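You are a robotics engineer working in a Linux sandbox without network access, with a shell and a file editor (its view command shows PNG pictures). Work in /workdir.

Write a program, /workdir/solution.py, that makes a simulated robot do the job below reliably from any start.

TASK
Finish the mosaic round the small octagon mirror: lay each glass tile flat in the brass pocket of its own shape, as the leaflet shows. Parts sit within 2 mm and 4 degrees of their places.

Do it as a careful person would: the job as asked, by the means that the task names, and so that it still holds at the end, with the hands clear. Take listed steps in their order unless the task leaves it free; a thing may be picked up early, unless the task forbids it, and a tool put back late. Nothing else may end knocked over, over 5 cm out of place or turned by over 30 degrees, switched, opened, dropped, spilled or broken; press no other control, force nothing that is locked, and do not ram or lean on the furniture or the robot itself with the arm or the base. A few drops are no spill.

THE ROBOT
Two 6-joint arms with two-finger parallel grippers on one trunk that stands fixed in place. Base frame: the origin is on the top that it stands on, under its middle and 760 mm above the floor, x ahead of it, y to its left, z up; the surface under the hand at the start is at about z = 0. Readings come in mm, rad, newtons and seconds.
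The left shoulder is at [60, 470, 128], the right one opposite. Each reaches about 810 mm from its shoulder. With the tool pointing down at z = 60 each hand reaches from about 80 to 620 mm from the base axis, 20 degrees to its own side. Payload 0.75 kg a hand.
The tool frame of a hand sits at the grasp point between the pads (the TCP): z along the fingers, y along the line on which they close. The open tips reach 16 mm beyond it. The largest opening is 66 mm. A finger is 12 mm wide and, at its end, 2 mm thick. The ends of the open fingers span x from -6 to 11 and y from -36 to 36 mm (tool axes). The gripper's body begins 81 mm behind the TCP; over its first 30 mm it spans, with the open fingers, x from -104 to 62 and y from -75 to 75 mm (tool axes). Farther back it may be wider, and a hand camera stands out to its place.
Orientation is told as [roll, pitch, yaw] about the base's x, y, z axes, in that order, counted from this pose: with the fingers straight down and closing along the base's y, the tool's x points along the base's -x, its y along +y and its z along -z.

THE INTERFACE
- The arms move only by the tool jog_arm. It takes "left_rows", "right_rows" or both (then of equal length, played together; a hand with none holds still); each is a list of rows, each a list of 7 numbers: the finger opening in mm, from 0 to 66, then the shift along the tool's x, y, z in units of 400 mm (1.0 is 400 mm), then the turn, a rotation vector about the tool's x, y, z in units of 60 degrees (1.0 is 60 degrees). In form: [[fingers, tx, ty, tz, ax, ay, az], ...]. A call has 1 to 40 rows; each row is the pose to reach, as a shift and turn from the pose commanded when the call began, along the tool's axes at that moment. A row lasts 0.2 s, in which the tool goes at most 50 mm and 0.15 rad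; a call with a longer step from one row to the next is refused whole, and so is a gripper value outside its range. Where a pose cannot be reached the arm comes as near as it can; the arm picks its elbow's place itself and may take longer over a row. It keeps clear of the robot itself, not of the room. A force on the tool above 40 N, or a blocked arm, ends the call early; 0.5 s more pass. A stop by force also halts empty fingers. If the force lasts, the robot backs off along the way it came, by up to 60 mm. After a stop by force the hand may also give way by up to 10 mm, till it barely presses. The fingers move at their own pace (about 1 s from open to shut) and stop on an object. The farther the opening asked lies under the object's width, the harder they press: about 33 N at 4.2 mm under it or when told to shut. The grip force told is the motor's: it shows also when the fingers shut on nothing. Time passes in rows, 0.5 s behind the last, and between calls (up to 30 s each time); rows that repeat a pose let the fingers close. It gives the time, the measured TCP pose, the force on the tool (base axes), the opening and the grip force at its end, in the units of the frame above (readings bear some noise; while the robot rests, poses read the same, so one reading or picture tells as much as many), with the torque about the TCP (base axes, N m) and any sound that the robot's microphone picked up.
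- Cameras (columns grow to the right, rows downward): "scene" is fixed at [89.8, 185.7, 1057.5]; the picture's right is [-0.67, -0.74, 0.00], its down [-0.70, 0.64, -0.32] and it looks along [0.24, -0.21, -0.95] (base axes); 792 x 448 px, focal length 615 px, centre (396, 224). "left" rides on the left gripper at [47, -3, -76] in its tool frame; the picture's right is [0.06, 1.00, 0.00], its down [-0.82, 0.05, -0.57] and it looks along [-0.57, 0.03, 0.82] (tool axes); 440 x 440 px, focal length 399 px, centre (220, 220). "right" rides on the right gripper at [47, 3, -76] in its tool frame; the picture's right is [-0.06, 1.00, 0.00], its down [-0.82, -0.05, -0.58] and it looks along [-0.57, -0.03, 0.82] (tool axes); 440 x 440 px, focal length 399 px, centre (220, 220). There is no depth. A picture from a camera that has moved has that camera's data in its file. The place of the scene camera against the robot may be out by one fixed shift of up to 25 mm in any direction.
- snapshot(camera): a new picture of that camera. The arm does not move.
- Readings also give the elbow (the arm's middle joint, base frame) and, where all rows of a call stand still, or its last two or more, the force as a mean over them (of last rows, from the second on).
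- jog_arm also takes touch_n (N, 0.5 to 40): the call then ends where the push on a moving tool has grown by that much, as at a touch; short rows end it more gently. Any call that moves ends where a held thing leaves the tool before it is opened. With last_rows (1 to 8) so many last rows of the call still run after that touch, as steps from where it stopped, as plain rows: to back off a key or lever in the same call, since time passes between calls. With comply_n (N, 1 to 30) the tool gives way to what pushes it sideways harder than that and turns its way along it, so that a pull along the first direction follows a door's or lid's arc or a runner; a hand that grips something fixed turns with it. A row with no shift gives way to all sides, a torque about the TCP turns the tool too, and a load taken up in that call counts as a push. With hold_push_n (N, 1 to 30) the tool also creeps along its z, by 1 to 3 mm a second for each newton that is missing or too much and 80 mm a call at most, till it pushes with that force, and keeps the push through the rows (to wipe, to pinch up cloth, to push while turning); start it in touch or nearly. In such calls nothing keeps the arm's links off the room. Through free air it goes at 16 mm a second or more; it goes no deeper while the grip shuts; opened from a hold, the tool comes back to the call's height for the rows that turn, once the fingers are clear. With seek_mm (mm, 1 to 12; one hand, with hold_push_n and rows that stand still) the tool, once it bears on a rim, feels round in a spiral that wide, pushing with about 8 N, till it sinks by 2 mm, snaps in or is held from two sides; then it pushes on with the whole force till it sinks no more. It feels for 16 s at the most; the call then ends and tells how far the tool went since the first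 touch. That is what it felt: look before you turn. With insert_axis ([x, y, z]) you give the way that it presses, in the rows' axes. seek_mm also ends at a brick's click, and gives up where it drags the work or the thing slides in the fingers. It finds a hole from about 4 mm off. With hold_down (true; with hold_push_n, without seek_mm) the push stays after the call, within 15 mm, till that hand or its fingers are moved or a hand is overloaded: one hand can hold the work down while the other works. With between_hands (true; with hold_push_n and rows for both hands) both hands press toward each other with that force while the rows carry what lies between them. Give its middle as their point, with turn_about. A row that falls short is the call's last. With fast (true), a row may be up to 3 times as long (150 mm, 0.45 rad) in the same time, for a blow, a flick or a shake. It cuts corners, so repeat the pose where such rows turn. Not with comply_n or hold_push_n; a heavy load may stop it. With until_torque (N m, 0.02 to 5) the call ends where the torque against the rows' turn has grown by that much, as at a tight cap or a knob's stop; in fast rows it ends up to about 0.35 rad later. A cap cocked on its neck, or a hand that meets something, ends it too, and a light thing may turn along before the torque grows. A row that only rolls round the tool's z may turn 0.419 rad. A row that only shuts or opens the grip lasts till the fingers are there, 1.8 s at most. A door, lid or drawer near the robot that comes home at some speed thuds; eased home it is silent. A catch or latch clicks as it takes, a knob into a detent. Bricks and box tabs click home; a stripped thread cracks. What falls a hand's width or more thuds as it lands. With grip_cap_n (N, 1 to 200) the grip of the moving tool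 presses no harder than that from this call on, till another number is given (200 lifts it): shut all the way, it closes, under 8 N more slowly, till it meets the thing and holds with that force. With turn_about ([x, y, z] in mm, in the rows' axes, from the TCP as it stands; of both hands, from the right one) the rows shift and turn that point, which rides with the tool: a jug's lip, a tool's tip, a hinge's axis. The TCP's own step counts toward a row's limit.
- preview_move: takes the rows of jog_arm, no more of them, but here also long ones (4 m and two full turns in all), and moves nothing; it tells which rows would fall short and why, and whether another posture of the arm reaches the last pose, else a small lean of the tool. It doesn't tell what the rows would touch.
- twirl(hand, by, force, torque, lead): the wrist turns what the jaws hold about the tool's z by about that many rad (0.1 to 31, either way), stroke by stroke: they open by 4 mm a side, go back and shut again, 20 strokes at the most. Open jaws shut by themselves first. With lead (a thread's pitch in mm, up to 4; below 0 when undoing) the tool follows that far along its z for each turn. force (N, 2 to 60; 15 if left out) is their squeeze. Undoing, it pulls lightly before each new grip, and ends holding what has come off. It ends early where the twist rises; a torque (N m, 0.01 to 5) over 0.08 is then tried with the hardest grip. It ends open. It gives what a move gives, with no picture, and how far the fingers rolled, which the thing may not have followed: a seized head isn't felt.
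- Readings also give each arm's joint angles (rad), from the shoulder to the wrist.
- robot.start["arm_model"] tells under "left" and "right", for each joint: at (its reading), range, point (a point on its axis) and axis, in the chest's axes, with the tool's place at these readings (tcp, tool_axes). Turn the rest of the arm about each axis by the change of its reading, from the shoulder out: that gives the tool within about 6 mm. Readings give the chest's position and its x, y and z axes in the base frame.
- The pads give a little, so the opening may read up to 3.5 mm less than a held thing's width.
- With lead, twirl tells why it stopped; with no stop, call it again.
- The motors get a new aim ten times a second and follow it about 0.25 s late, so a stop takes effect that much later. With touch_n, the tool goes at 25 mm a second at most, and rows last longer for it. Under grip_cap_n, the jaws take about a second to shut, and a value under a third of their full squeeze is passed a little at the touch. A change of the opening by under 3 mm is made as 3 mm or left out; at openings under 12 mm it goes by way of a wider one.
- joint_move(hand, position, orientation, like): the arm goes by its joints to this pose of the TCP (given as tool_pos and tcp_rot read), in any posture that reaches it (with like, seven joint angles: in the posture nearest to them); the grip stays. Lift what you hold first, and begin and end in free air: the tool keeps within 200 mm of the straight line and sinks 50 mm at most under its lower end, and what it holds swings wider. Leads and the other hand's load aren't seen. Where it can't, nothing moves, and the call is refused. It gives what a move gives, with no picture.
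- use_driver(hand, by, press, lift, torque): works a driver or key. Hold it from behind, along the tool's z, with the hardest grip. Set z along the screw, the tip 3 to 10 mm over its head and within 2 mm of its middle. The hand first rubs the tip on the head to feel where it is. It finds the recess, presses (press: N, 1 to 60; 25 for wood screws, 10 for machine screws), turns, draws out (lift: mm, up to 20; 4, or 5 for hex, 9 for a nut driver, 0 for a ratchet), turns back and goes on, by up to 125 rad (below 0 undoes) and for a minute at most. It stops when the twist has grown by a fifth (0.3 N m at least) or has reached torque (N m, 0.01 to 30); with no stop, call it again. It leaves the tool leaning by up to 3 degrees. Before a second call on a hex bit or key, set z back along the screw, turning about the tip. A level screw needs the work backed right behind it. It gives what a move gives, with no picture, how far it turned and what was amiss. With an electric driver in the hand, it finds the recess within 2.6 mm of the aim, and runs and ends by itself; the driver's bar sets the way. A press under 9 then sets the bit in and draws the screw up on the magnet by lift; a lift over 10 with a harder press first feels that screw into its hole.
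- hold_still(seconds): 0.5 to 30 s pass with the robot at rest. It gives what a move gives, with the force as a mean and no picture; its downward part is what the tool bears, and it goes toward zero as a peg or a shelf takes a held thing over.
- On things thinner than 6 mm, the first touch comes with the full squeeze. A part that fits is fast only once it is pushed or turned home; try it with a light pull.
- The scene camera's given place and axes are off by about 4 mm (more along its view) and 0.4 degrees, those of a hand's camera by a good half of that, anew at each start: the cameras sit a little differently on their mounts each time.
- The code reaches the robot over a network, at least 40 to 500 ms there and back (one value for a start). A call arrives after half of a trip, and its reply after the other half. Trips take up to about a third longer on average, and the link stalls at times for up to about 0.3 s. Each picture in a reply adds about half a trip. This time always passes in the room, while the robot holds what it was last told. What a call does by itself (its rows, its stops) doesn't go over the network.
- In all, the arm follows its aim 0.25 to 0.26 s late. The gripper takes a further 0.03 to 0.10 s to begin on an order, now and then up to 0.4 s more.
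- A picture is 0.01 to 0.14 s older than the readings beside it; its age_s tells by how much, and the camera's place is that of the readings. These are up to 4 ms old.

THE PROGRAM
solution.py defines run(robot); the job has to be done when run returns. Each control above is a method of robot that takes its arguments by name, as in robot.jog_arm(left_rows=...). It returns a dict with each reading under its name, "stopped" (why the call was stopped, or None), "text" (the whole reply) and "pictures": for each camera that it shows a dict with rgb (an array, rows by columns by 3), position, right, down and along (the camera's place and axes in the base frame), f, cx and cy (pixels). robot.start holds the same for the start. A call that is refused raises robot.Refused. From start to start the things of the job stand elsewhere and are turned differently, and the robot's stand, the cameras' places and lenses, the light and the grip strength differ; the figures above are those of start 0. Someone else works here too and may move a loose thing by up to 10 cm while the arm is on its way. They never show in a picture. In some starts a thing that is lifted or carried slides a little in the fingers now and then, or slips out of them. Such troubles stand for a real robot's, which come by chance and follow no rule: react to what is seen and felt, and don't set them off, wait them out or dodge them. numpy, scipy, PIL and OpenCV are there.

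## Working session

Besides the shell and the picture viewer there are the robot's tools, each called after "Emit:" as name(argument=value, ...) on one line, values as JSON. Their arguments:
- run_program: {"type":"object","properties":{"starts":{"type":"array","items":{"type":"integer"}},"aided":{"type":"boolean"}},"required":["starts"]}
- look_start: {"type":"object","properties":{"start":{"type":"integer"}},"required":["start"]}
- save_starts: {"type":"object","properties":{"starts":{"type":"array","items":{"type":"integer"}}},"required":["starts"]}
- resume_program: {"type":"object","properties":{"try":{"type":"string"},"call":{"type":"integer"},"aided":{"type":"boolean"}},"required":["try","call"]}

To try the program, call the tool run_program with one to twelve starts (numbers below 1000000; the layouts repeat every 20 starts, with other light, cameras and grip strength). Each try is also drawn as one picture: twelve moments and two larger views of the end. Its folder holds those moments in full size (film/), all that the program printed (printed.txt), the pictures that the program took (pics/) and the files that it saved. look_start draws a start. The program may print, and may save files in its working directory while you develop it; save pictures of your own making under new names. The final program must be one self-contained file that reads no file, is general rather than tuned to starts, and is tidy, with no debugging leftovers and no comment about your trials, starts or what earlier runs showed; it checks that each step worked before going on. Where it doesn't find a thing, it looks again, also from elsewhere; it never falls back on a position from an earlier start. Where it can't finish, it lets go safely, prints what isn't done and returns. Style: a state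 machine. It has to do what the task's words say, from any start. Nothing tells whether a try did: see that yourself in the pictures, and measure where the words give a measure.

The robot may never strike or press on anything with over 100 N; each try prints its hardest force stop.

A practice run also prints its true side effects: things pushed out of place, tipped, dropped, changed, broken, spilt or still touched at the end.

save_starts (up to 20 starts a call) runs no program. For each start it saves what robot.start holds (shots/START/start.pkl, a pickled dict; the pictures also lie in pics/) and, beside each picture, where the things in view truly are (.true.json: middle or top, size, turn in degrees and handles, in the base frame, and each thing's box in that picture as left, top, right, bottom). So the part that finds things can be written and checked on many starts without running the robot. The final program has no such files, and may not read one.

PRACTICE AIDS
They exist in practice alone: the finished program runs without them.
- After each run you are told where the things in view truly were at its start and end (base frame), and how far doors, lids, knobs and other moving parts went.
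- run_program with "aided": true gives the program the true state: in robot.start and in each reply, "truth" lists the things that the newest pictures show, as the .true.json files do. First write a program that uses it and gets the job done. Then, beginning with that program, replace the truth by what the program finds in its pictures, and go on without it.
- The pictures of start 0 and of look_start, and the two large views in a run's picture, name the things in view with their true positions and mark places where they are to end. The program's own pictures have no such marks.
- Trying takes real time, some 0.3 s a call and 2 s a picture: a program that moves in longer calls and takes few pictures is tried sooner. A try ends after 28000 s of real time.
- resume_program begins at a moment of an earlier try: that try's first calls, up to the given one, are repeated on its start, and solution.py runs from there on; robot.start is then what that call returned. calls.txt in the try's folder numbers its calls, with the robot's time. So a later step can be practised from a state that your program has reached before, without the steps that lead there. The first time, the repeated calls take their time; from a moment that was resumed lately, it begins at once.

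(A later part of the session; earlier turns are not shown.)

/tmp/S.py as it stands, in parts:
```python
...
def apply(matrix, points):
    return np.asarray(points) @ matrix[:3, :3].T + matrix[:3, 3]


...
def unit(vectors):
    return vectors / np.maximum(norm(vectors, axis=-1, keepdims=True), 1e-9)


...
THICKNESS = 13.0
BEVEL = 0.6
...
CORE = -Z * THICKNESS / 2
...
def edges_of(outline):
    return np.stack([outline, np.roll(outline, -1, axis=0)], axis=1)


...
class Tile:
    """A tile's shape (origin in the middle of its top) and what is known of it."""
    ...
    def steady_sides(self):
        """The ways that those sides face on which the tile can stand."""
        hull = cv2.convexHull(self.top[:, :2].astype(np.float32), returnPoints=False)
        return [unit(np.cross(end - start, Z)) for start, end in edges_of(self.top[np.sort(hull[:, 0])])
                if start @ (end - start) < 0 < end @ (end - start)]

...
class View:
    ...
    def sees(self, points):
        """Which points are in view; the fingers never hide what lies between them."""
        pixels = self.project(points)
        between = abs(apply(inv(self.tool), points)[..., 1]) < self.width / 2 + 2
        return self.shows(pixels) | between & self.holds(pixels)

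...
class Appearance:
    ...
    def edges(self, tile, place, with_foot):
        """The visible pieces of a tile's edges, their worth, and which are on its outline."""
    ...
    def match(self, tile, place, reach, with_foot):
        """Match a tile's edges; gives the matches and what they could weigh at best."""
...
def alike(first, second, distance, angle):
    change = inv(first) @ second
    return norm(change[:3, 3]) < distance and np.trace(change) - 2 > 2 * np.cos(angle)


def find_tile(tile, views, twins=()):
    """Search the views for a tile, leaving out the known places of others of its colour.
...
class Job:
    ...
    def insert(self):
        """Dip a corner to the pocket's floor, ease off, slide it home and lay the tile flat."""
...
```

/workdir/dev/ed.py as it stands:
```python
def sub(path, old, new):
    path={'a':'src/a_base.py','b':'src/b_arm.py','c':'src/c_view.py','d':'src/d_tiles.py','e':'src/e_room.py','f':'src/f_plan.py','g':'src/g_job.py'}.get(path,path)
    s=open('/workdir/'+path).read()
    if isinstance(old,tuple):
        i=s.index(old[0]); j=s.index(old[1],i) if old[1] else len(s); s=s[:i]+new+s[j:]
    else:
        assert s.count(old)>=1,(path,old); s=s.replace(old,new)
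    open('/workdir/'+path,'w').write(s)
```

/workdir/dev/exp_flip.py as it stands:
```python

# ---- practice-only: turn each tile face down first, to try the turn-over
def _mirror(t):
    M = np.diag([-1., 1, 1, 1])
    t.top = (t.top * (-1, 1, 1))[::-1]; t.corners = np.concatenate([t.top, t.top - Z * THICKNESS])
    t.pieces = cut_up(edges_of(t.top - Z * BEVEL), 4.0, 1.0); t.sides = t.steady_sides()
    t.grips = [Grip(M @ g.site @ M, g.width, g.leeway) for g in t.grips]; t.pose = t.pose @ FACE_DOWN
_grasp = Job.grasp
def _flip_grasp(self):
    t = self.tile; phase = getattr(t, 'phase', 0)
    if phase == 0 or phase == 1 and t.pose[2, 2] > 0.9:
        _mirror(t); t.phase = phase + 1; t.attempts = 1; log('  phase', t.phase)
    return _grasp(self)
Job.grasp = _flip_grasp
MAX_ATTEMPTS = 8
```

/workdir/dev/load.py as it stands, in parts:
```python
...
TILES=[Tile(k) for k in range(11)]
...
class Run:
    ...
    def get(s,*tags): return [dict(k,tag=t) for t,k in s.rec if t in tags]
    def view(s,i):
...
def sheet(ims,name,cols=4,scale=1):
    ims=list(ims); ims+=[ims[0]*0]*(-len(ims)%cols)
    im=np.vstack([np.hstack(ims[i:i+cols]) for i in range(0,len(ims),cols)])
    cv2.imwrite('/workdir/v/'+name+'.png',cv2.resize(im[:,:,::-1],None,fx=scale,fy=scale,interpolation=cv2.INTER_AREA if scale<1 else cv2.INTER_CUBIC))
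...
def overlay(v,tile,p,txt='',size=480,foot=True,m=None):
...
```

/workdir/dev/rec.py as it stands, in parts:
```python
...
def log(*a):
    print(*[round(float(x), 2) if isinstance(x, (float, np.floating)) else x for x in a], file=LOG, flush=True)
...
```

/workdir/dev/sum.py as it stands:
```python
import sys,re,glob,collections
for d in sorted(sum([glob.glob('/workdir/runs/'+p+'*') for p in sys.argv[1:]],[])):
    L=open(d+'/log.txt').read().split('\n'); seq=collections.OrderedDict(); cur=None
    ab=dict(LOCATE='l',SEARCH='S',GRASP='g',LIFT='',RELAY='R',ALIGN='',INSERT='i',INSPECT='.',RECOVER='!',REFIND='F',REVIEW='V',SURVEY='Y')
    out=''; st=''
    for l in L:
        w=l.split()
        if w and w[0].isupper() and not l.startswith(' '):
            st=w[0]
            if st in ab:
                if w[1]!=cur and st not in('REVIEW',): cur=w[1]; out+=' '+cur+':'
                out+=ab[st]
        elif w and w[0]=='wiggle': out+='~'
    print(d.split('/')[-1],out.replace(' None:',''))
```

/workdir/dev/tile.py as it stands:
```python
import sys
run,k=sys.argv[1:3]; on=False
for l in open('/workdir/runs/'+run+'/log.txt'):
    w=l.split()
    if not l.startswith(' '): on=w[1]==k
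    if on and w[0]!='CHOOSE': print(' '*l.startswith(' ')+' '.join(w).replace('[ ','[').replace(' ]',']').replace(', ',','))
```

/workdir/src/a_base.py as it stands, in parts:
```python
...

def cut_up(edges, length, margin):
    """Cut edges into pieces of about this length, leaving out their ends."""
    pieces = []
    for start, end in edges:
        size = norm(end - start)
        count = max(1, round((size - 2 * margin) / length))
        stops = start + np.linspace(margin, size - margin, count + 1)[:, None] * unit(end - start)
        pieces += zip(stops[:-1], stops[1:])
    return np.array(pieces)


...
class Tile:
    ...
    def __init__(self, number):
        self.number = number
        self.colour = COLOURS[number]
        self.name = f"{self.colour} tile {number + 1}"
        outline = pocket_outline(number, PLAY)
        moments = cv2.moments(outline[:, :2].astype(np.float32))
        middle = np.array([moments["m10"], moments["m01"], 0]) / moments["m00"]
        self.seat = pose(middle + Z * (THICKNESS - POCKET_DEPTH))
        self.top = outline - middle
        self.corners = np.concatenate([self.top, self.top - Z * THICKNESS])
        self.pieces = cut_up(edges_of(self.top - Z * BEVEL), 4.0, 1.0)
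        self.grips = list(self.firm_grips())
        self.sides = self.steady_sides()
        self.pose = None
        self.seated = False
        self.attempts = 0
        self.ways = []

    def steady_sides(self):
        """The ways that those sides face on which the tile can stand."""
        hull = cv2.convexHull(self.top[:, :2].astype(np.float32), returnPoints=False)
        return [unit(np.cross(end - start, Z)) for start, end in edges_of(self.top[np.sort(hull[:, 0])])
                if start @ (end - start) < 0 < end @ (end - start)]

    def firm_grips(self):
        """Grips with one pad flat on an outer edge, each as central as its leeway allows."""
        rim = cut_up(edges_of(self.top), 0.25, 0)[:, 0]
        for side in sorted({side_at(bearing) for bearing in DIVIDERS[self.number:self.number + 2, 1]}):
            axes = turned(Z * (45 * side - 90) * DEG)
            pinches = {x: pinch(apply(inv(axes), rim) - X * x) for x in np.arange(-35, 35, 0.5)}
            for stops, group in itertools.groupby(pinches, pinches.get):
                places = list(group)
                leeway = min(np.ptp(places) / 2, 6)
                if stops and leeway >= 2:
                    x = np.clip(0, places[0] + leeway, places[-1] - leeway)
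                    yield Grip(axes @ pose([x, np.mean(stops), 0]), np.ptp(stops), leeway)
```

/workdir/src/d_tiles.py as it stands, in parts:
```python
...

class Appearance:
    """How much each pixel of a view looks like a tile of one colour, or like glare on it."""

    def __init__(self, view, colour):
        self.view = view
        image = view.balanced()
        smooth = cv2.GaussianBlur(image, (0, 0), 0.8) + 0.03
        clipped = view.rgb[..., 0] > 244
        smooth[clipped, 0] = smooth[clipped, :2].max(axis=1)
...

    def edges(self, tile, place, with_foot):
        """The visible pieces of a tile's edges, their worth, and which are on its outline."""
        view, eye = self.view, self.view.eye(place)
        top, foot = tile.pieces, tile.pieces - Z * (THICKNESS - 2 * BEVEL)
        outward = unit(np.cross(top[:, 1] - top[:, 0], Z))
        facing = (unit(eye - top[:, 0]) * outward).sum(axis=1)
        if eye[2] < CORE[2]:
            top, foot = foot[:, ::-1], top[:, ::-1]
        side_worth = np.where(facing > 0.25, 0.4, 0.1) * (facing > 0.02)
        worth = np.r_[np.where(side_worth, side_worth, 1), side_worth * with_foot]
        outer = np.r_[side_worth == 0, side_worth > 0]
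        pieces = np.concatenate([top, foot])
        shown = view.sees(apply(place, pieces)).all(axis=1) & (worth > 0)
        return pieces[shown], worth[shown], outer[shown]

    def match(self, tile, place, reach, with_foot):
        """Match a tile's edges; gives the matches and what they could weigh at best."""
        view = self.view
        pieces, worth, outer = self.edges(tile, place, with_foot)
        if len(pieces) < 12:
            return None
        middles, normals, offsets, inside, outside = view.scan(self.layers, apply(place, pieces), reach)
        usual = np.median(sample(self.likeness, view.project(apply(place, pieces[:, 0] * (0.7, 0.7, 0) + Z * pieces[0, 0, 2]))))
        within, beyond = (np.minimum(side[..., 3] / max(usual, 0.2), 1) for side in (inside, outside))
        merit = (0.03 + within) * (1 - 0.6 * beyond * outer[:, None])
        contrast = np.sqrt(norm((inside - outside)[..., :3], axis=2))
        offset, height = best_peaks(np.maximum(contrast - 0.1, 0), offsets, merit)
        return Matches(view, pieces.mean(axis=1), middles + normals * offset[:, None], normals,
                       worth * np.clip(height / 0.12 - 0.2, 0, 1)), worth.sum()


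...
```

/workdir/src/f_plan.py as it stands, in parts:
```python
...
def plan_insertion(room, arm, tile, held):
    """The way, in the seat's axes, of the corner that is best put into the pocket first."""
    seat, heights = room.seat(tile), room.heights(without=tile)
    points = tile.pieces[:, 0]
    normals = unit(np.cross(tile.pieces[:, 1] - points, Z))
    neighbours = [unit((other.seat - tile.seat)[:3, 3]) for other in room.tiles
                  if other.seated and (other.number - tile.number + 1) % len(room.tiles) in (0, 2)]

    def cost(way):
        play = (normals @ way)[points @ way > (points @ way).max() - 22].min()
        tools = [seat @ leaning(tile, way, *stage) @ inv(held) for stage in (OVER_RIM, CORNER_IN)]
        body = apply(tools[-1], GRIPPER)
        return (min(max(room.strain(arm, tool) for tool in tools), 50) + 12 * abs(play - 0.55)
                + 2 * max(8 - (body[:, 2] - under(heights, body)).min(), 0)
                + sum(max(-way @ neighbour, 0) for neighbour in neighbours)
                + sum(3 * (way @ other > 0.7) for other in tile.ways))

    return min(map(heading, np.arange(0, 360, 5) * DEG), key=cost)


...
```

Emit:
run_program(starts=[70], aided=true)

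```text
start 70: the program ran to its end; ended at 2662 s after 1519 calls; force stops 4, the hardest at 56 N; side effects: none; picture: runs/015_start70/film.png
truly, at the start (base frame, mm): small octagon mirror middle [323.0, 47.0, 18.0], turned -91.0 degrees; blue glass tile middle [470.0, -156.0, 16.0], turned -99.0 degrees; yellow glass tile middle [369.0, 348.0, 16.0], turned 148.0 degrees; teal glass tile middle [274.0, -341.0, 16.0], turned 80.0 degrees; purple glass tile middle [373.0, 440.0, 16.0], turned -84.0 degrees; white glass tile middle [242.0, -164.0, 16.0], turned 23.0 degrees; green glass tile middle [495.0, 424.0, 16.0], turned 18.0 degrees; blue glass tile middle [342.0, 256.0, 16.0], turned -102.0 degrees; yellow glass tile middle [468.0, -231.0, 16.0], turned 128.0 degrees; purple glass tile middle [436.0, 227.0, 16.0], turned -33.0 degrees; teal glass tile middle [467.0, -58.0, 16.0], turned -151.0 degrees; green glass tile middle [176.0, 262.0, 16.0], turned 95.0 degrees; mosaic work board middle [335.0, 47.0, 5.0], turned -91.0 degrees; leaflet middle [630.0, 50.0, 133.0], turned -90.0 degrees
truly, at the end (base frame, mm): small octagon mirror middle [323.0, 46.0, 18.0], turned -91.0 degrees; blue glass tile middle [337.0, -29.0, 30.0], turned -92.0 degrees; yellow glass tile middle [377.0, -16.0, 30.0], turned -91.0 degrees; teal glass tile middle [123.0, -159.0, 7.0], turned -9.0 degrees; purple glass tile middle [114.0, 138.0, 17.0], turned 62.0 degrees; white glass tile middle [98.0, -209.0, 7.0], turned -130.0 degrees; green glass tile middle [103.0, 177.0, 12.0], turned -100.0 degrees; blue glass tile middle [238.0, 202.0, 35.0], turned -73.0 degrees; yellow glass tile middle [240.0, 80.0, 30.0], turned -91.0 degrees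; purple glass tile middle [81.0, 134.0, 7.0], turned 169.0 degrees; teal glass tile middle [245.0, 4.0, 30.0], turned -91.0 degrees; green glass tile middle [88.0, 174.0, 29.0], turned 85.0 degrees; laptop middle [422.0, -654.0, 8.0], turned -78.0 degrees; laptop lid middle [568.0, -623.0, 120.0], turned to 110.1 degrees (shut 0.0, open 125.0); mosaic work board middle [335.0, 47.0, 5.0], turned -91.0 degrees
truly, parts that move: laptop lid turns from 0 (shut) to 125 (open) degrees: 110.1 at the start, 110.1 to 110.1 on the way, 110.1 at the end; lint roller's sticky roll turns from 0 (shut) to 360 (open) degrees: 0 at the start, 0 to 0 on the way, 0 at the end; iron heat dial turns from 0 (shut) to 270 (open) degrees: 0 at the start, 0 to 0 on the way, 0 at the end
Stopped in RELAY: stopped in row 9 (left hand): the force on the tool passed its limit at 48 N (the readings are from after the stop); the commanded pose is now the measured one
Stopped in RELAY: stopped in row 9 (left hand): the force on the tool passed its limit at 48 N (the readings are from after the stop); the commanded pose is now the measured one
Stopped in RELAY: stopped in row 9 (left hand): the force on the tool passed its limit at 56 N (the readings are from after the stop); the commanded pose is now the measured one
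Stopped in RELAY: stopped in row 9 (left hand): the force on the tool passed its limit at 45 N (the readings are from after the stop); the commanded pose is now the measured one
Stopped in LIFT: stopped in row 9 (right hand): the held thing left the tool; the commanded pose is now the measured one
Stopped in RELAY: stopped in row 9 (right hand): the held thing left the tool; the commanded pose is now the measured one
Not laid: teal tile 11, purple tile 1, white tile 2, green tile 3, blue tile 4, purple tile 6, green tile 8.
cpu 481
```

```bash
cd /workdir; python dev/sum.py 015; for k in 8 10 0; do python dev/tile.py 015_start70 $k | grep -v "miss\|LIFT\|frame" | sed 's/ t [0-9.]* w [0-9.]*//; s/ F \[.*//' | cut -c1-130 | head -62; done
```

```text
015_start70 Y 8:lgRlgRlgRlgRlgi. 9:lgRlglglglgRlgRlgRlgi. 10:lgRlSS 0:lgRllSS 1:lgRlgRlgRlgRlgRlgRlgRlgRlgRlg! 2:lgR!R!RlgR!R!RlgRlg 3:lgRllglSllgllg 4:lgRlgRlg!lgRlgRlgR!lgi. 5:lgRlSS 7:lgRlSS 6:lgRlgRlgRlglllgRlgi.V
LOCATE 8 left v 36
 find 8 0.97 [468.5 -156.6 22. -0.6 0.9 -8.6] ([470.0,-156.0,16.0],-99.0,0)
 phase 1
GRASP 8 right v 38
 plan 45.23 right [450.1 -153.9 28.1 -57.5 5.2 162.2] pitch 40.0 att 0.0 w 42.6 58.6
 there 0.8 [0.1 -0.7 0.3 -0.4 0.1 -0.1]
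 hand 0.81 [-0.1 -0.5 0.4 0.2 0.3 0.1] w 41.7
RELAY 8 right v 40
 relay [100.4 -205.4 23.3 -51.6 -74.2 -15.7]
 hand 0.91 [2.2 0.4 2.8 0.3 -0.3 0.3] w 41.3
LOCATE 8 right v 41
 find 8 0.7 [99.7 -205.5 23.3 -50.9 -74.9 -15.8] ([106.0,-210.0,20.0],-134.0,90)
GRASP 8 right v 43
 plan 8.2 right [105.8 -208.4 48.3 0.1 -0.7 45.7] pitch 90.0 att 0.64 w 13.0 29.0
 there 0.71 [4.4 -5.2 0.8 0.7 0.8 0.6]
 hand 0.63 [2.5 0. 1. -2. -48.7 0.1] w 12.1
RELAY 8 right v 45
 relay [269.5 -235. 35.2 -42.7 -30.1 -56.]
 hand 0.66 [-0.8 -0. 0.9 -0.4 -1.5 0.2] w 12.1
LOCATE 8 right v 46
 find 8 0.94 [283.7 -250.9 21.4 -0.4 -0.8 20.5] ([280.0,-250.0,16.0],-69.0,180)
 phase 2
GRASP 8 right v 48
 plan 45.16 right [301.2 -244.5 27.5 -7.5 38.7 19.5] pitch 40.0 att 0.0 w 42.6 58.6
 there 0.91 [-0.2 -0.4 -0.1 -0.1 -0.1 -0.4]
 hand 0.85 [-0.1 -0.3 -1. -0.1 0.7 -0.1] w 41.7
RELAY 8 right v 50
 relay [275.3 -243.7 32.3 8.5 93.1 -46.7]
 hand 0.78 [-0.7 -0.2 0.9 -0.6 -0.7 -0.3] w 41.7
LOCATE 8 right v 51
 find 8 0.84 [275.6 -245.1 32.5 9.1 93. -47.7] ([272.0,-241.0,29.0],-126.0,90)
GRASP 8 right v 53
 plan 8.0 right [271.9 -239.1 57.4 -0.3 0.1 53.8] pitch 90.0 att 0.64 w 13.0 29.0
 there 0.82 [-3.8 -4.8 -0.4 -0.7 0.3 0.1]
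 hand 0.64 [0.1 0.5 -1.1 -1.5 0.8 -0.3] w 12.1
RELAY 8 right v 55
 relay [267.2 -235.9 35.2 -54.6 14.8 92.9]
 hand 0.67 [-4.6 -0.4 1.7 -0.7 6.1 -0.8] w 12.1
LOCATE 8 right v 56
 find 8 0.95 [278.8 -247.7 22.9 -1.5 0.3 108.5] ([273.0,-249.0,16.0],18.0,0)
GRASP 8 right v 58
 plan 1.12 right [280.7 -253.2 32.5 -1.5 0.3 108.5] pitch 0.0 att 1.0 w 42.6 58.6
 there 0.93 [0.4 -0.3 -0.8 0.1 -0.2 -0.1]
 hand 0.95 [-0.2 -0.1 -0.2 -0.4 -1.9 -0.1] w 41.7
ALIGN 8 right v 60
 way 130.0
 hand 0.89 [-0.2 -0.2 0.4 -0.7 -0.4 -0.8] w 41.7
 hand 0.82 [0.1 0. -0.1 -0.9 0.2 -0.2] w 41.7
INSERT 8 right v 62
 hand 0.72 [0.1 -0.1 -0.4 0.5 0.1 0.4] w 41.7
INSPECT 8 right v 63
 pocket 8 0.85 ([337.0,-28.0,30.0],-92.0,0)
LOCATE 10 right v 105
 find 10 0.96 [270.6 -337.2 22.1 -0.3 0.5 170.] ([274.0,-341.0,16.0],80.0,0)
 phase 1
GRASP 10 right v 107
 plan 43.29 right [273.7 -328.9 27.9 -28.2 33.3 76.4] pitch 40.0 att 0.0 w 42.6 58.6
 there 0.94 [0.1 -0.8 0.2 -0.1 -0.1 0.1]
 hand 0.88 [-0.7 -0.2 -1. 0.1 1.2 -1.2] w 42.1
RELAY 10 right v 109
 relay [99.5 -146.6 27.5 -91.2 -30.6 61.9]
 hand 0.81 [0.4 0.1 -0.6 -0. -1.8 -0.3] w 41.7
LOCATE 10 right v 110
 find 10 0.68 [99.5 -145.1 27.8 -91.1 -30.6 61.7] ([107.0,-147.0,25.0],58.0,90)
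 find 10 0.58 [99.3 -145.2 29.5 -90.5 -30.7 60.9] ([107.0,-147.0,25.0],58.0,90)
SEARCH 10 right v 115
 find 10 0.61 [99.7 -144.9 27.9 -91.2 -30.5 62.] ([107.0,-147.0,25.0],58.0,90)
 find 0 0.97 [373.9 441.9 21.8 -0.1 0. 6.] ([373.0,440.0,16.0],-84.0,0)
 find 1 0.94 [243.5 -167.5 22. 0.3 -0.7 113.3] ([242.0,-163.0,16.0],23.0,0)
 find 2 0.94 [492.1 427.4 21.2 -1.2 0.9 108.3] ([495.0,424.0,16.0],18.0,0)
 find 3 0.97 [346.1 256.7 22.3 0.4 1. -11.7] ([342.0,256.0,16.0],-102.0,0)
 find 4 0.93 [471.4 -225.7 22.2 0.2 1.1 -141.4] ([468.0,-231.0,16.0],128.0,0)
 find 5 0.97 [432.1 226.6 22.3 0.4 0.1 56.8] ([436.0,227.0,16.0],-33.0,0)
 find 7 0.94 [170.6 266.2 21.5 -0.4 0.8 -175.2] ([176.0,262.0,16.0],95.0,0)
 find 6 0.96 [466.5 -53.5 22.7 0.3 0.9 -61.1] ([467.0,-58.0,16.0],-151.0,0)
SEARCH 10 right v 137
 find 10 0.4 [467.5 -54.8 4.5 154.1 -39. -4.7] ([107.0,-147.0,25.0],58.0,90)
 find 0 0.98 [373.9 441.8 22.2 1.1 0.7 6.3] ([373.0,440.0,16.0],-84.0,0)
 find 1 0.9 [243.5 -167.5 22.3 0.1 -0.8 113.5] ([242.0,-163.0,16.0],23.0,0)
 find 2 0.9 [491.4 427.3 22.3 -0.2 0.8 108.4] ([495.0,424.0,16.0],18.0,0)
 find 3 0.98 [346.2 256.8 22.5 0.3 0.4 -11.8] ([342.0,256.0,16.0],-102.0,0)
 find 4 0.89 [471. -225.6 22. 0. 0.7 -141.5] ([468.0,-231.0,16.0],128.0,0)
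 find 5 0.96 [432.1 226.7 22.7 -0.5 -0.3 56.8] ([436.0,227.0,16.0],-33.0,0)
 find 7 0.97 [170.4 266.5 22.2 0.6 0.9 -175.] ([176.0,262.0,16.0],95.0,0)
 find 6 0.94 [466.4 -53.4 22.9 0.4 1. -61.1] ([467.0,-58.0,16.0],-151.0,0)
LOCATE 0 right v 159
 find 0 0.91 [374.1 441.8 21.6 0.7 2. 5.7] ([373.0,440.0,16.0],-84.0,0)
 phase 1
GRASP 0 left v 161
 plan 44.33 left [384.8 428.4 27. 13.6 40.5 -37.8] pitch 40.0 att -0.0 w 52.19 66.0
 there 0.91 [-0.2 -0. 0.5 0.2 -0.4 -0.5]
 hand 0.85 [0.6 0.2 -0.6 -0.2 0.5 -0.] w 51.1
RELAY 0 left v 163
 relay [83.5 150. 18.2 -91.1 -51.7 90.7]
 hand 0.47 [0.1 0.2 -0.8 0.1 -0.9 0.5] w 51.1
LOCATE 0 left v 164
 find 0 0.54 [81.3 149.9 18.7 -90.1 -51.8 91.7] ([88.0,151.0,17.0],90.0,90)
 find 0 0.7 [80.9 150.3 20.6 -91. -50.4 93.1] ([88.0,151.0,17.0],90.0,90)
LOCATE 0 left v 169
 find 0 0.69 [80.7 150. 19.2 -91.7 -51.1 91.6] ([88.0,151.0,17.0],90.0,90)
 find 0 0.58 [93.6 150.3 22.9 83.1 63.3 79.1] ([88.0,151.0,17.0],90.0,90)
SEARCH 0 left v 174
 find 10 0.51 [98.7 -141.6 21.5 -88.8 -31. 58.7] ([107.0,-147.0,25.0],58.0,90)
 find 0 0.44 [79.9 150.4 18.5 -87.6 -50.2 94.4] ([88.0,151.0,17.0],90.0,90)
 find 1 0.86 [243.8 -167.6 22.5 -0.2 -0.1 113.2] ([242.0,-163.0,16.0],23.0,0)
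 find 2 0.91 [492.2 426.9 19.8 2.9 2.8 107.7] ([495.0,424.0,16.0],18.0,0)
 find 3 0.93 [346.3 256.7 22.6 0.6 0.4 -11.7] ([342.0,256.0,16.0],-102.0,0)
 find 4 0.92 [471.7 -225.7 22.2 0.3 2. -141.5] ([468.0,-231.0,16.0],128.0,0)
 find 5 0.96 [432.3 226.6 22.4 0. -0.2 56.6] ([436.0,227.0,16.0],-33.0,0)
 find 7 0.94 [170.5 266.2 22.7 0.9 1.1 -175.2] ([176.0,262.0,16.0],95.0,0)
 find 6 0.94 [466.5 -53.2 22.7 -0. -0.8 -61.4] ([467.0,-58.0,16.0],-151.0,0)
SEARCH 0 right v 196
 find 10 0.54 [108. -149.4 21.2 74.1 58.1 25.3] ([107.0,-147.0,25.0],58.0,90)
 find 0 0.4 [428.1 227.6 9. -160.7 -70.9 -0.6] ([88.0,151.0,17.0],90.0,90)
 find 1 0.91 [243.1 -167.5 22.2 -0.4 -1.5 113.3] ([242.0,-163.0,16.0],23.0,0)
 find 2 0.87 [491.8 427.4 22.2 -1.1 1.6 108.4] ([495.0,424.0,16.0],18.0,0)
 find 3 0.95 [346.2 256.6 22.6 0.2 0.4 -11.6] ([342.0,256.0,16.0],-102.0,0)
 find 4 0.88 [471.2 -225.2 21.2 -2.2 1. -141.] ([468.0,-231.0,16.0],128.0,0)
 find 5 0.96 [432.3 226.6 22.5 0.6 0.4 57.1] ([436.0,227.0,16.0],-33.0,0)
 find 7 0.97 [170.4 266.1 22.7 0.1 1.2 -175.] ([176.0,262.0,16.0],95.0,0)
 find 6 0.97 [466.6 -53.2 22.2 -0.7 0.8 -61.4] ([467.0,-58.0,16.0],-151.0,0)
```

```bash
cd /workdir && cat > /tmp/a.py <<'E'
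import sys,copy; sys.path.insert(0,'dev')
from load import *
r=Run('015_start70'); ims=[]; seen={}
for f in r.get('find'):
    if len(f['views'])==2 and f['prior'] is not None and abs(f['prior'][2,2])<0.1 and f['k'] not in seen:
        seen[f['k']]=1
        for i in f['views']: ims.append(overlay(r.view(i),TILES[f['k']],f['pose'],'%d k%d %.2f'%(i,f['k'],f['share']),260))
for i in (43,44):
    ims.append(cv2.resize(r.view(i).rgb,(260,260)))
sheet(ims,'edge',6,1)
E
python /tmp/a.py | head
```

```text
(no output)
```

View /workdir/v/edge.png

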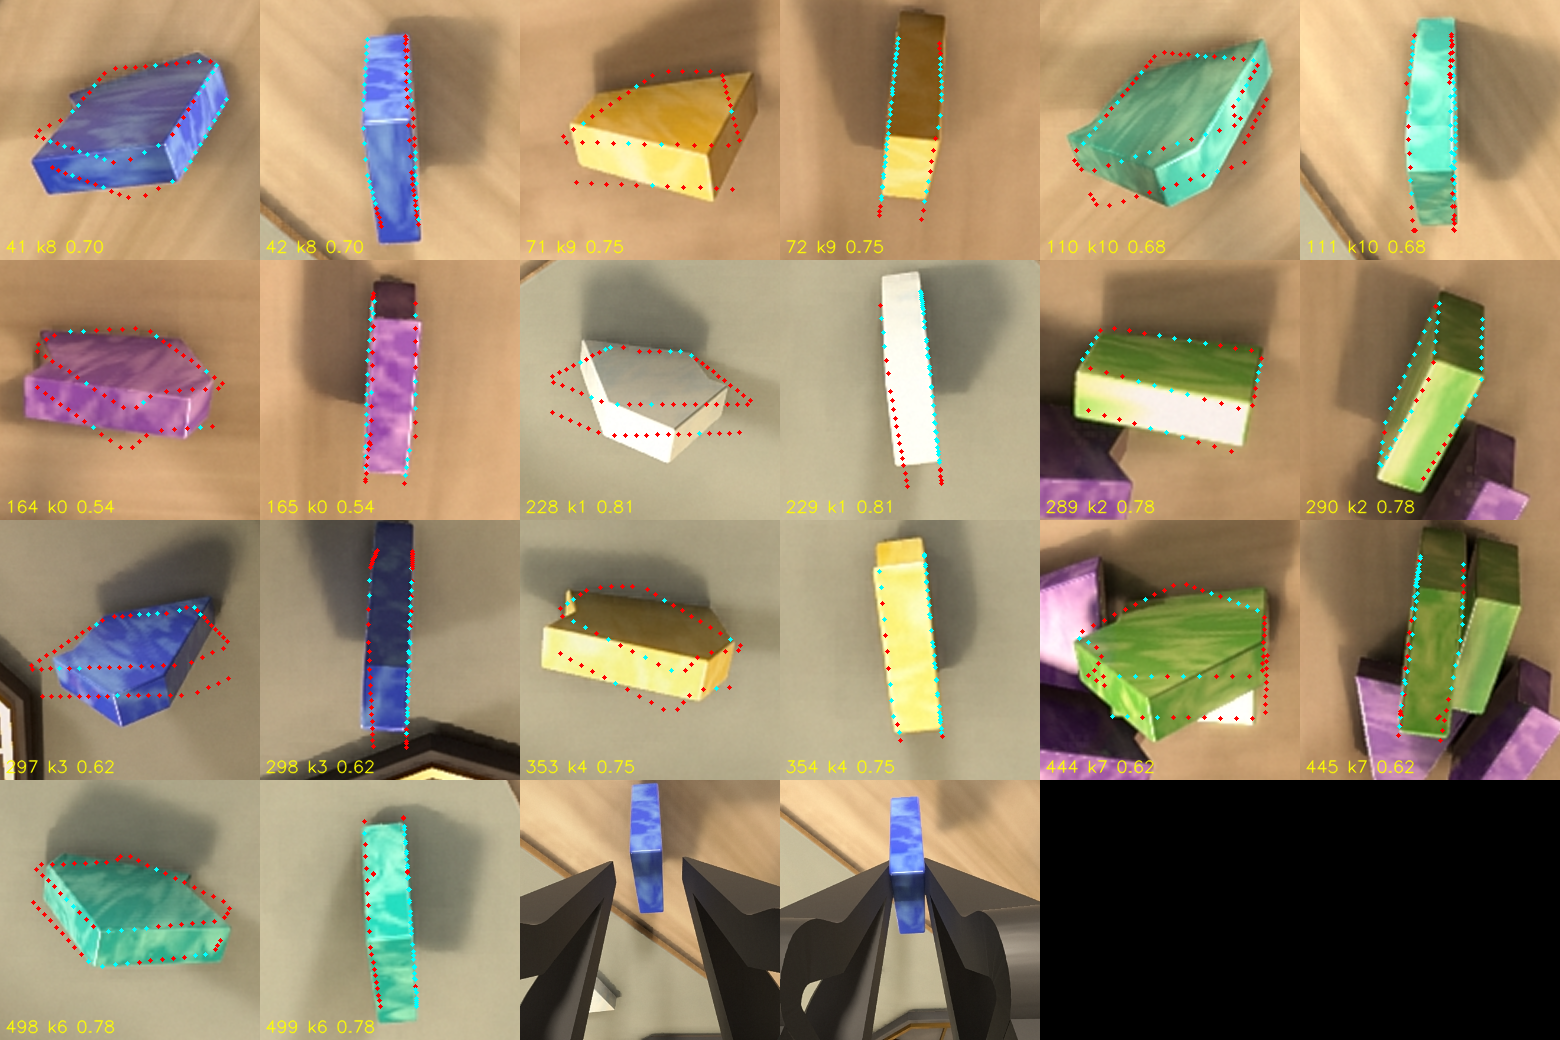

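```bash
cd /workdir && cat > /tmp/e.py <<'E'
import sys; sys.path.insert(0,'dev')
from ed import sub
sub('a','cut_up(edges_of(self.top - Z * BEVEL), 4.0, 1.0)','cut_up(edges_of(self.top + CORE), 4.0, 1.0)')
sub('a','''def cut_up(''','''def outwards(edges):
    """The ways that these edges of an anticlockwise outline face."""
    return unit(np.cross(edges[:, 1] - edges[:, 0], Z))


def cut_up(''')
sub('a',('''        return [unit(np.cross(end - start, Z))''','''    def firm_grips'''),'''        edges = edges_of(self.top[np.sort(hull[:, 0])])
        return [side for side, (start, end) in zip(outwards(edges), edges)
                if start @ (end - start) < 0 < end @ (end - start)]

''')
sub('f','''    points = tile.pieces[:, 0]
    normals = unit(np.cross(tile.pieces[:, 1] - points, Z))
''','''    points, normals = tile.pieces[:, 0], outwards(tile.pieces)
''')
sub('d',('''    def edges(self, tile''','''    def match('''),'')
sub('d','''class Appearance:''','''def visible_edges(tile, place, eye, with_back):
    """The pieces of a tile's edges that face an eye, their worth, and which are on its outline.

    As seen from the eye, the tile lies to the left of each piece of its outline.
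    """
    eye = eye - CORE
    half = Z * (THICKNESS / 2 - BEVEL * min(2 * abs(unit(eye)[2]), 1))
    front, back = tile.pieces + half, tile.pieces - half
    if eye[2] < 0:
        front, back = back[:, ::-1], front[:, ::-1]
    normals = outwards(tile.pieces)
    facing = (unit(eye - tile.pieces[:, 0]) * normals).sum(axis=1)
    side_worth = np.where(facing > 0.25, 0.4, 0.1) * (facing > 0.02)
    face_worth = (0.4 + 0.6 * abs(place[2, 2])) * (abs(eye[2]) > THICKNESS / 2)
    back_worth = side_worth * (1 + 1.5 * (normals @ place[2, :3]).clip(0, 1)) * with_back
    turned_to = ((eye - tile.top) * outwards(edges_of(tile.top))).sum(axis=1) > 0
    ends = [[corner + CORE - half * way, corner + CORE + half * way]
            for corner, way in zip(tile.top, np.roll(turned_to, 1).astype(int) - turned_to) if way]
    return (np.concatenate([front, back, np.reshape(ends, (-1, 2, 3))]),
            np.r_[np.where(side_worth, side_worth, face_worth), back_worth, [1 - abs(place[2, 2])] * len(ends)],
            np.r_[side_worth * face_worth == 0, side_worth > 0, [True] * len(ends)])


class Appearance:''')
sub('d','''        pieces, worth, outer = self.edges(tile, place, with_foot)
''','''        pieces, worth, outer = visible_edges(tile, place, view.eye(place), with_back)
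        shown = view.sees(apply(place, pieces)).all(axis=1) & (worth > 0)
        pieces, worth, outer = pieces[shown], worth[shown], outer[shown]
''')
sub('d','with_foot','with_back')
sub('dev/exp_flip.py','t.top - Z * BEVEL','t.top + CORE')
E
python /tmp/e.py; cat >> dev/load.py <<'E'
def mirrored(t):
    import copy
    t=copy.copy(t); t.top=(t.top*(-1,1,1))[::-1]; t.corners=np.concatenate([t.top,t.top-Z*THICKNESS]); t.pieces=cut_up(edges_of(t.top+CORE),4.0,1.0); t.sides=t.steady_sides(); return t
def phases(r):
    out={}; k=v=None
    for l in open(r.dir+'/log.txt'):
        w=l.split()
        if w[0].isupper() and w[1]!='None': k,v=int(w[1]),int(w[-1])
        if w[0]=='phase': out.setdefault(k,[]).append(v+2)
    return lambda k,i: mirrored(TILES[k]) if sum(i>=x for x in out.get(k,[]))==1 else Tile(k)
E
cat > /tmp/a.py <<'E'
import sys,copy; sys.path.insert(0,'dev')
from load import *
r=Run('015_start70'); ims=[]; T=phases(r)
for f in r.get('find'):
    if len(f['views'])<=3 and f['prior'] is not None and abs(f['prior'][2,2])<0.1:
        vs=[r.view(i) for i in f['views']]; t=T(f['k'],f['views'][0]); t.attempts=1
        tr=vs[0].tiles.get(f['k'])
        if not tr or tr['tilt']!=90: continue
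        t.pose=f['prior']; a=find_tile(t,vs); t.pose=None; b=find_tile(t,vs)
        print('k%d v%d n%d %.2f>%.2f %s blind %.2f %s'%(f['k'],f['views'][0],len(vs),f['share'],a.share,alike(a.pose,f['prior'],5,.2),b.share,b.pose is not None and alike(b.pose,a.pose,3,.1)),end=' | ')
        if len(vs)==2:
            for v in vs: ims.append(overlay(v,t,a.pose,'%d k%d %.2f'%(v.index,f['k'],a.share),260))
sheet(ims[:30],'edge',6,1)
E
python /tmp/a.py | head -50
```

```text
k8 v41 n2 0.70>0.76 True blind 0.76 True | k8 v51 n2 0.84>0.88 True blind 0.88 True | k9 v71 n2 0.75>0.77 True blind 0.77 True | k9 v74 n2 0.73>0.76 True blind 0.56 False | k9 v77 n2 0.83>0.75 True blind 0.65 False | k9 v80 n2 0.76>0.76 True blind 0.56 False | k9 v90 n2 0.82>0.83 True blind 0.60 False | k10 v110 n2 0.68>0.69 True blind 0.55 False | k10 v112 n3 0.58>0.74 True blind 0.74 True | k0 v164 n2 0.54>0.62 True blind 0.35 False | k0 v166 n3 0.70>0.72 True blind 0.72 True | k0 v169 n2 0.69>0.76 True blind 0.76 True | k0 v171 n3 0.58>0.66 True blind 0.66 True | k1 v228 n2 0.81>0.89 True blind 0.89 True | k2 v289 n2 0.78>0.88 False blind 0.88 True | k3 v297 n2 0.62>0.69 True blind 0.69 True | k3 v299 n3 0.80>0.76 True blind 0.69 False | k3 v302 n2 0.92>0.91 True blind 0.91 True | k3 v305 n2 0.57>0.71 True blind 0.52 False | k3 v307 n3 0.70>0.74 True blind 0.61 False | k3 v332 n2 0.52>0.71 True blind 0.77 False | k3 v334 n3 0.80>0.77 True blind 0.68 False | k3 v337 n2 0.86>0.87 True blind 0.87 True | k3 v340 n2 0.58>0.70 True blind 0.70 True | k3 v342 n3 0.74>0.73 True blind 0.61 False | k3 v345 n2 0.88>0.87 True blind 0.87 True | k4 v353 n2 0.75>0.83 False blind 0.83 True | k4 v366 n2 0.74>0.84 True blind 0.79 False | k7 v444 n2 0.62>0.71 True blind 0.34 False | k7 v446 n3 0.66>0.78 True blind 0.35 False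 | k6 v498 n2 0.78>0.82 True blind 0.82 True | k6 v508 n2 0.82>0.86 True blind 0.86 True | k6 v511 n2 0.63>0.81 True blind 0.81 True | k6 v513 n3 0.80>0.82 True blind 0.82 True | k6 v516 n2 0.68>0.84 False blind 0.84 True | k6 v518 n3 0.77>0.72 False blind 0.77 False | k6 v521 n2 0.74>0.86 False blind 0.86 True | 
```

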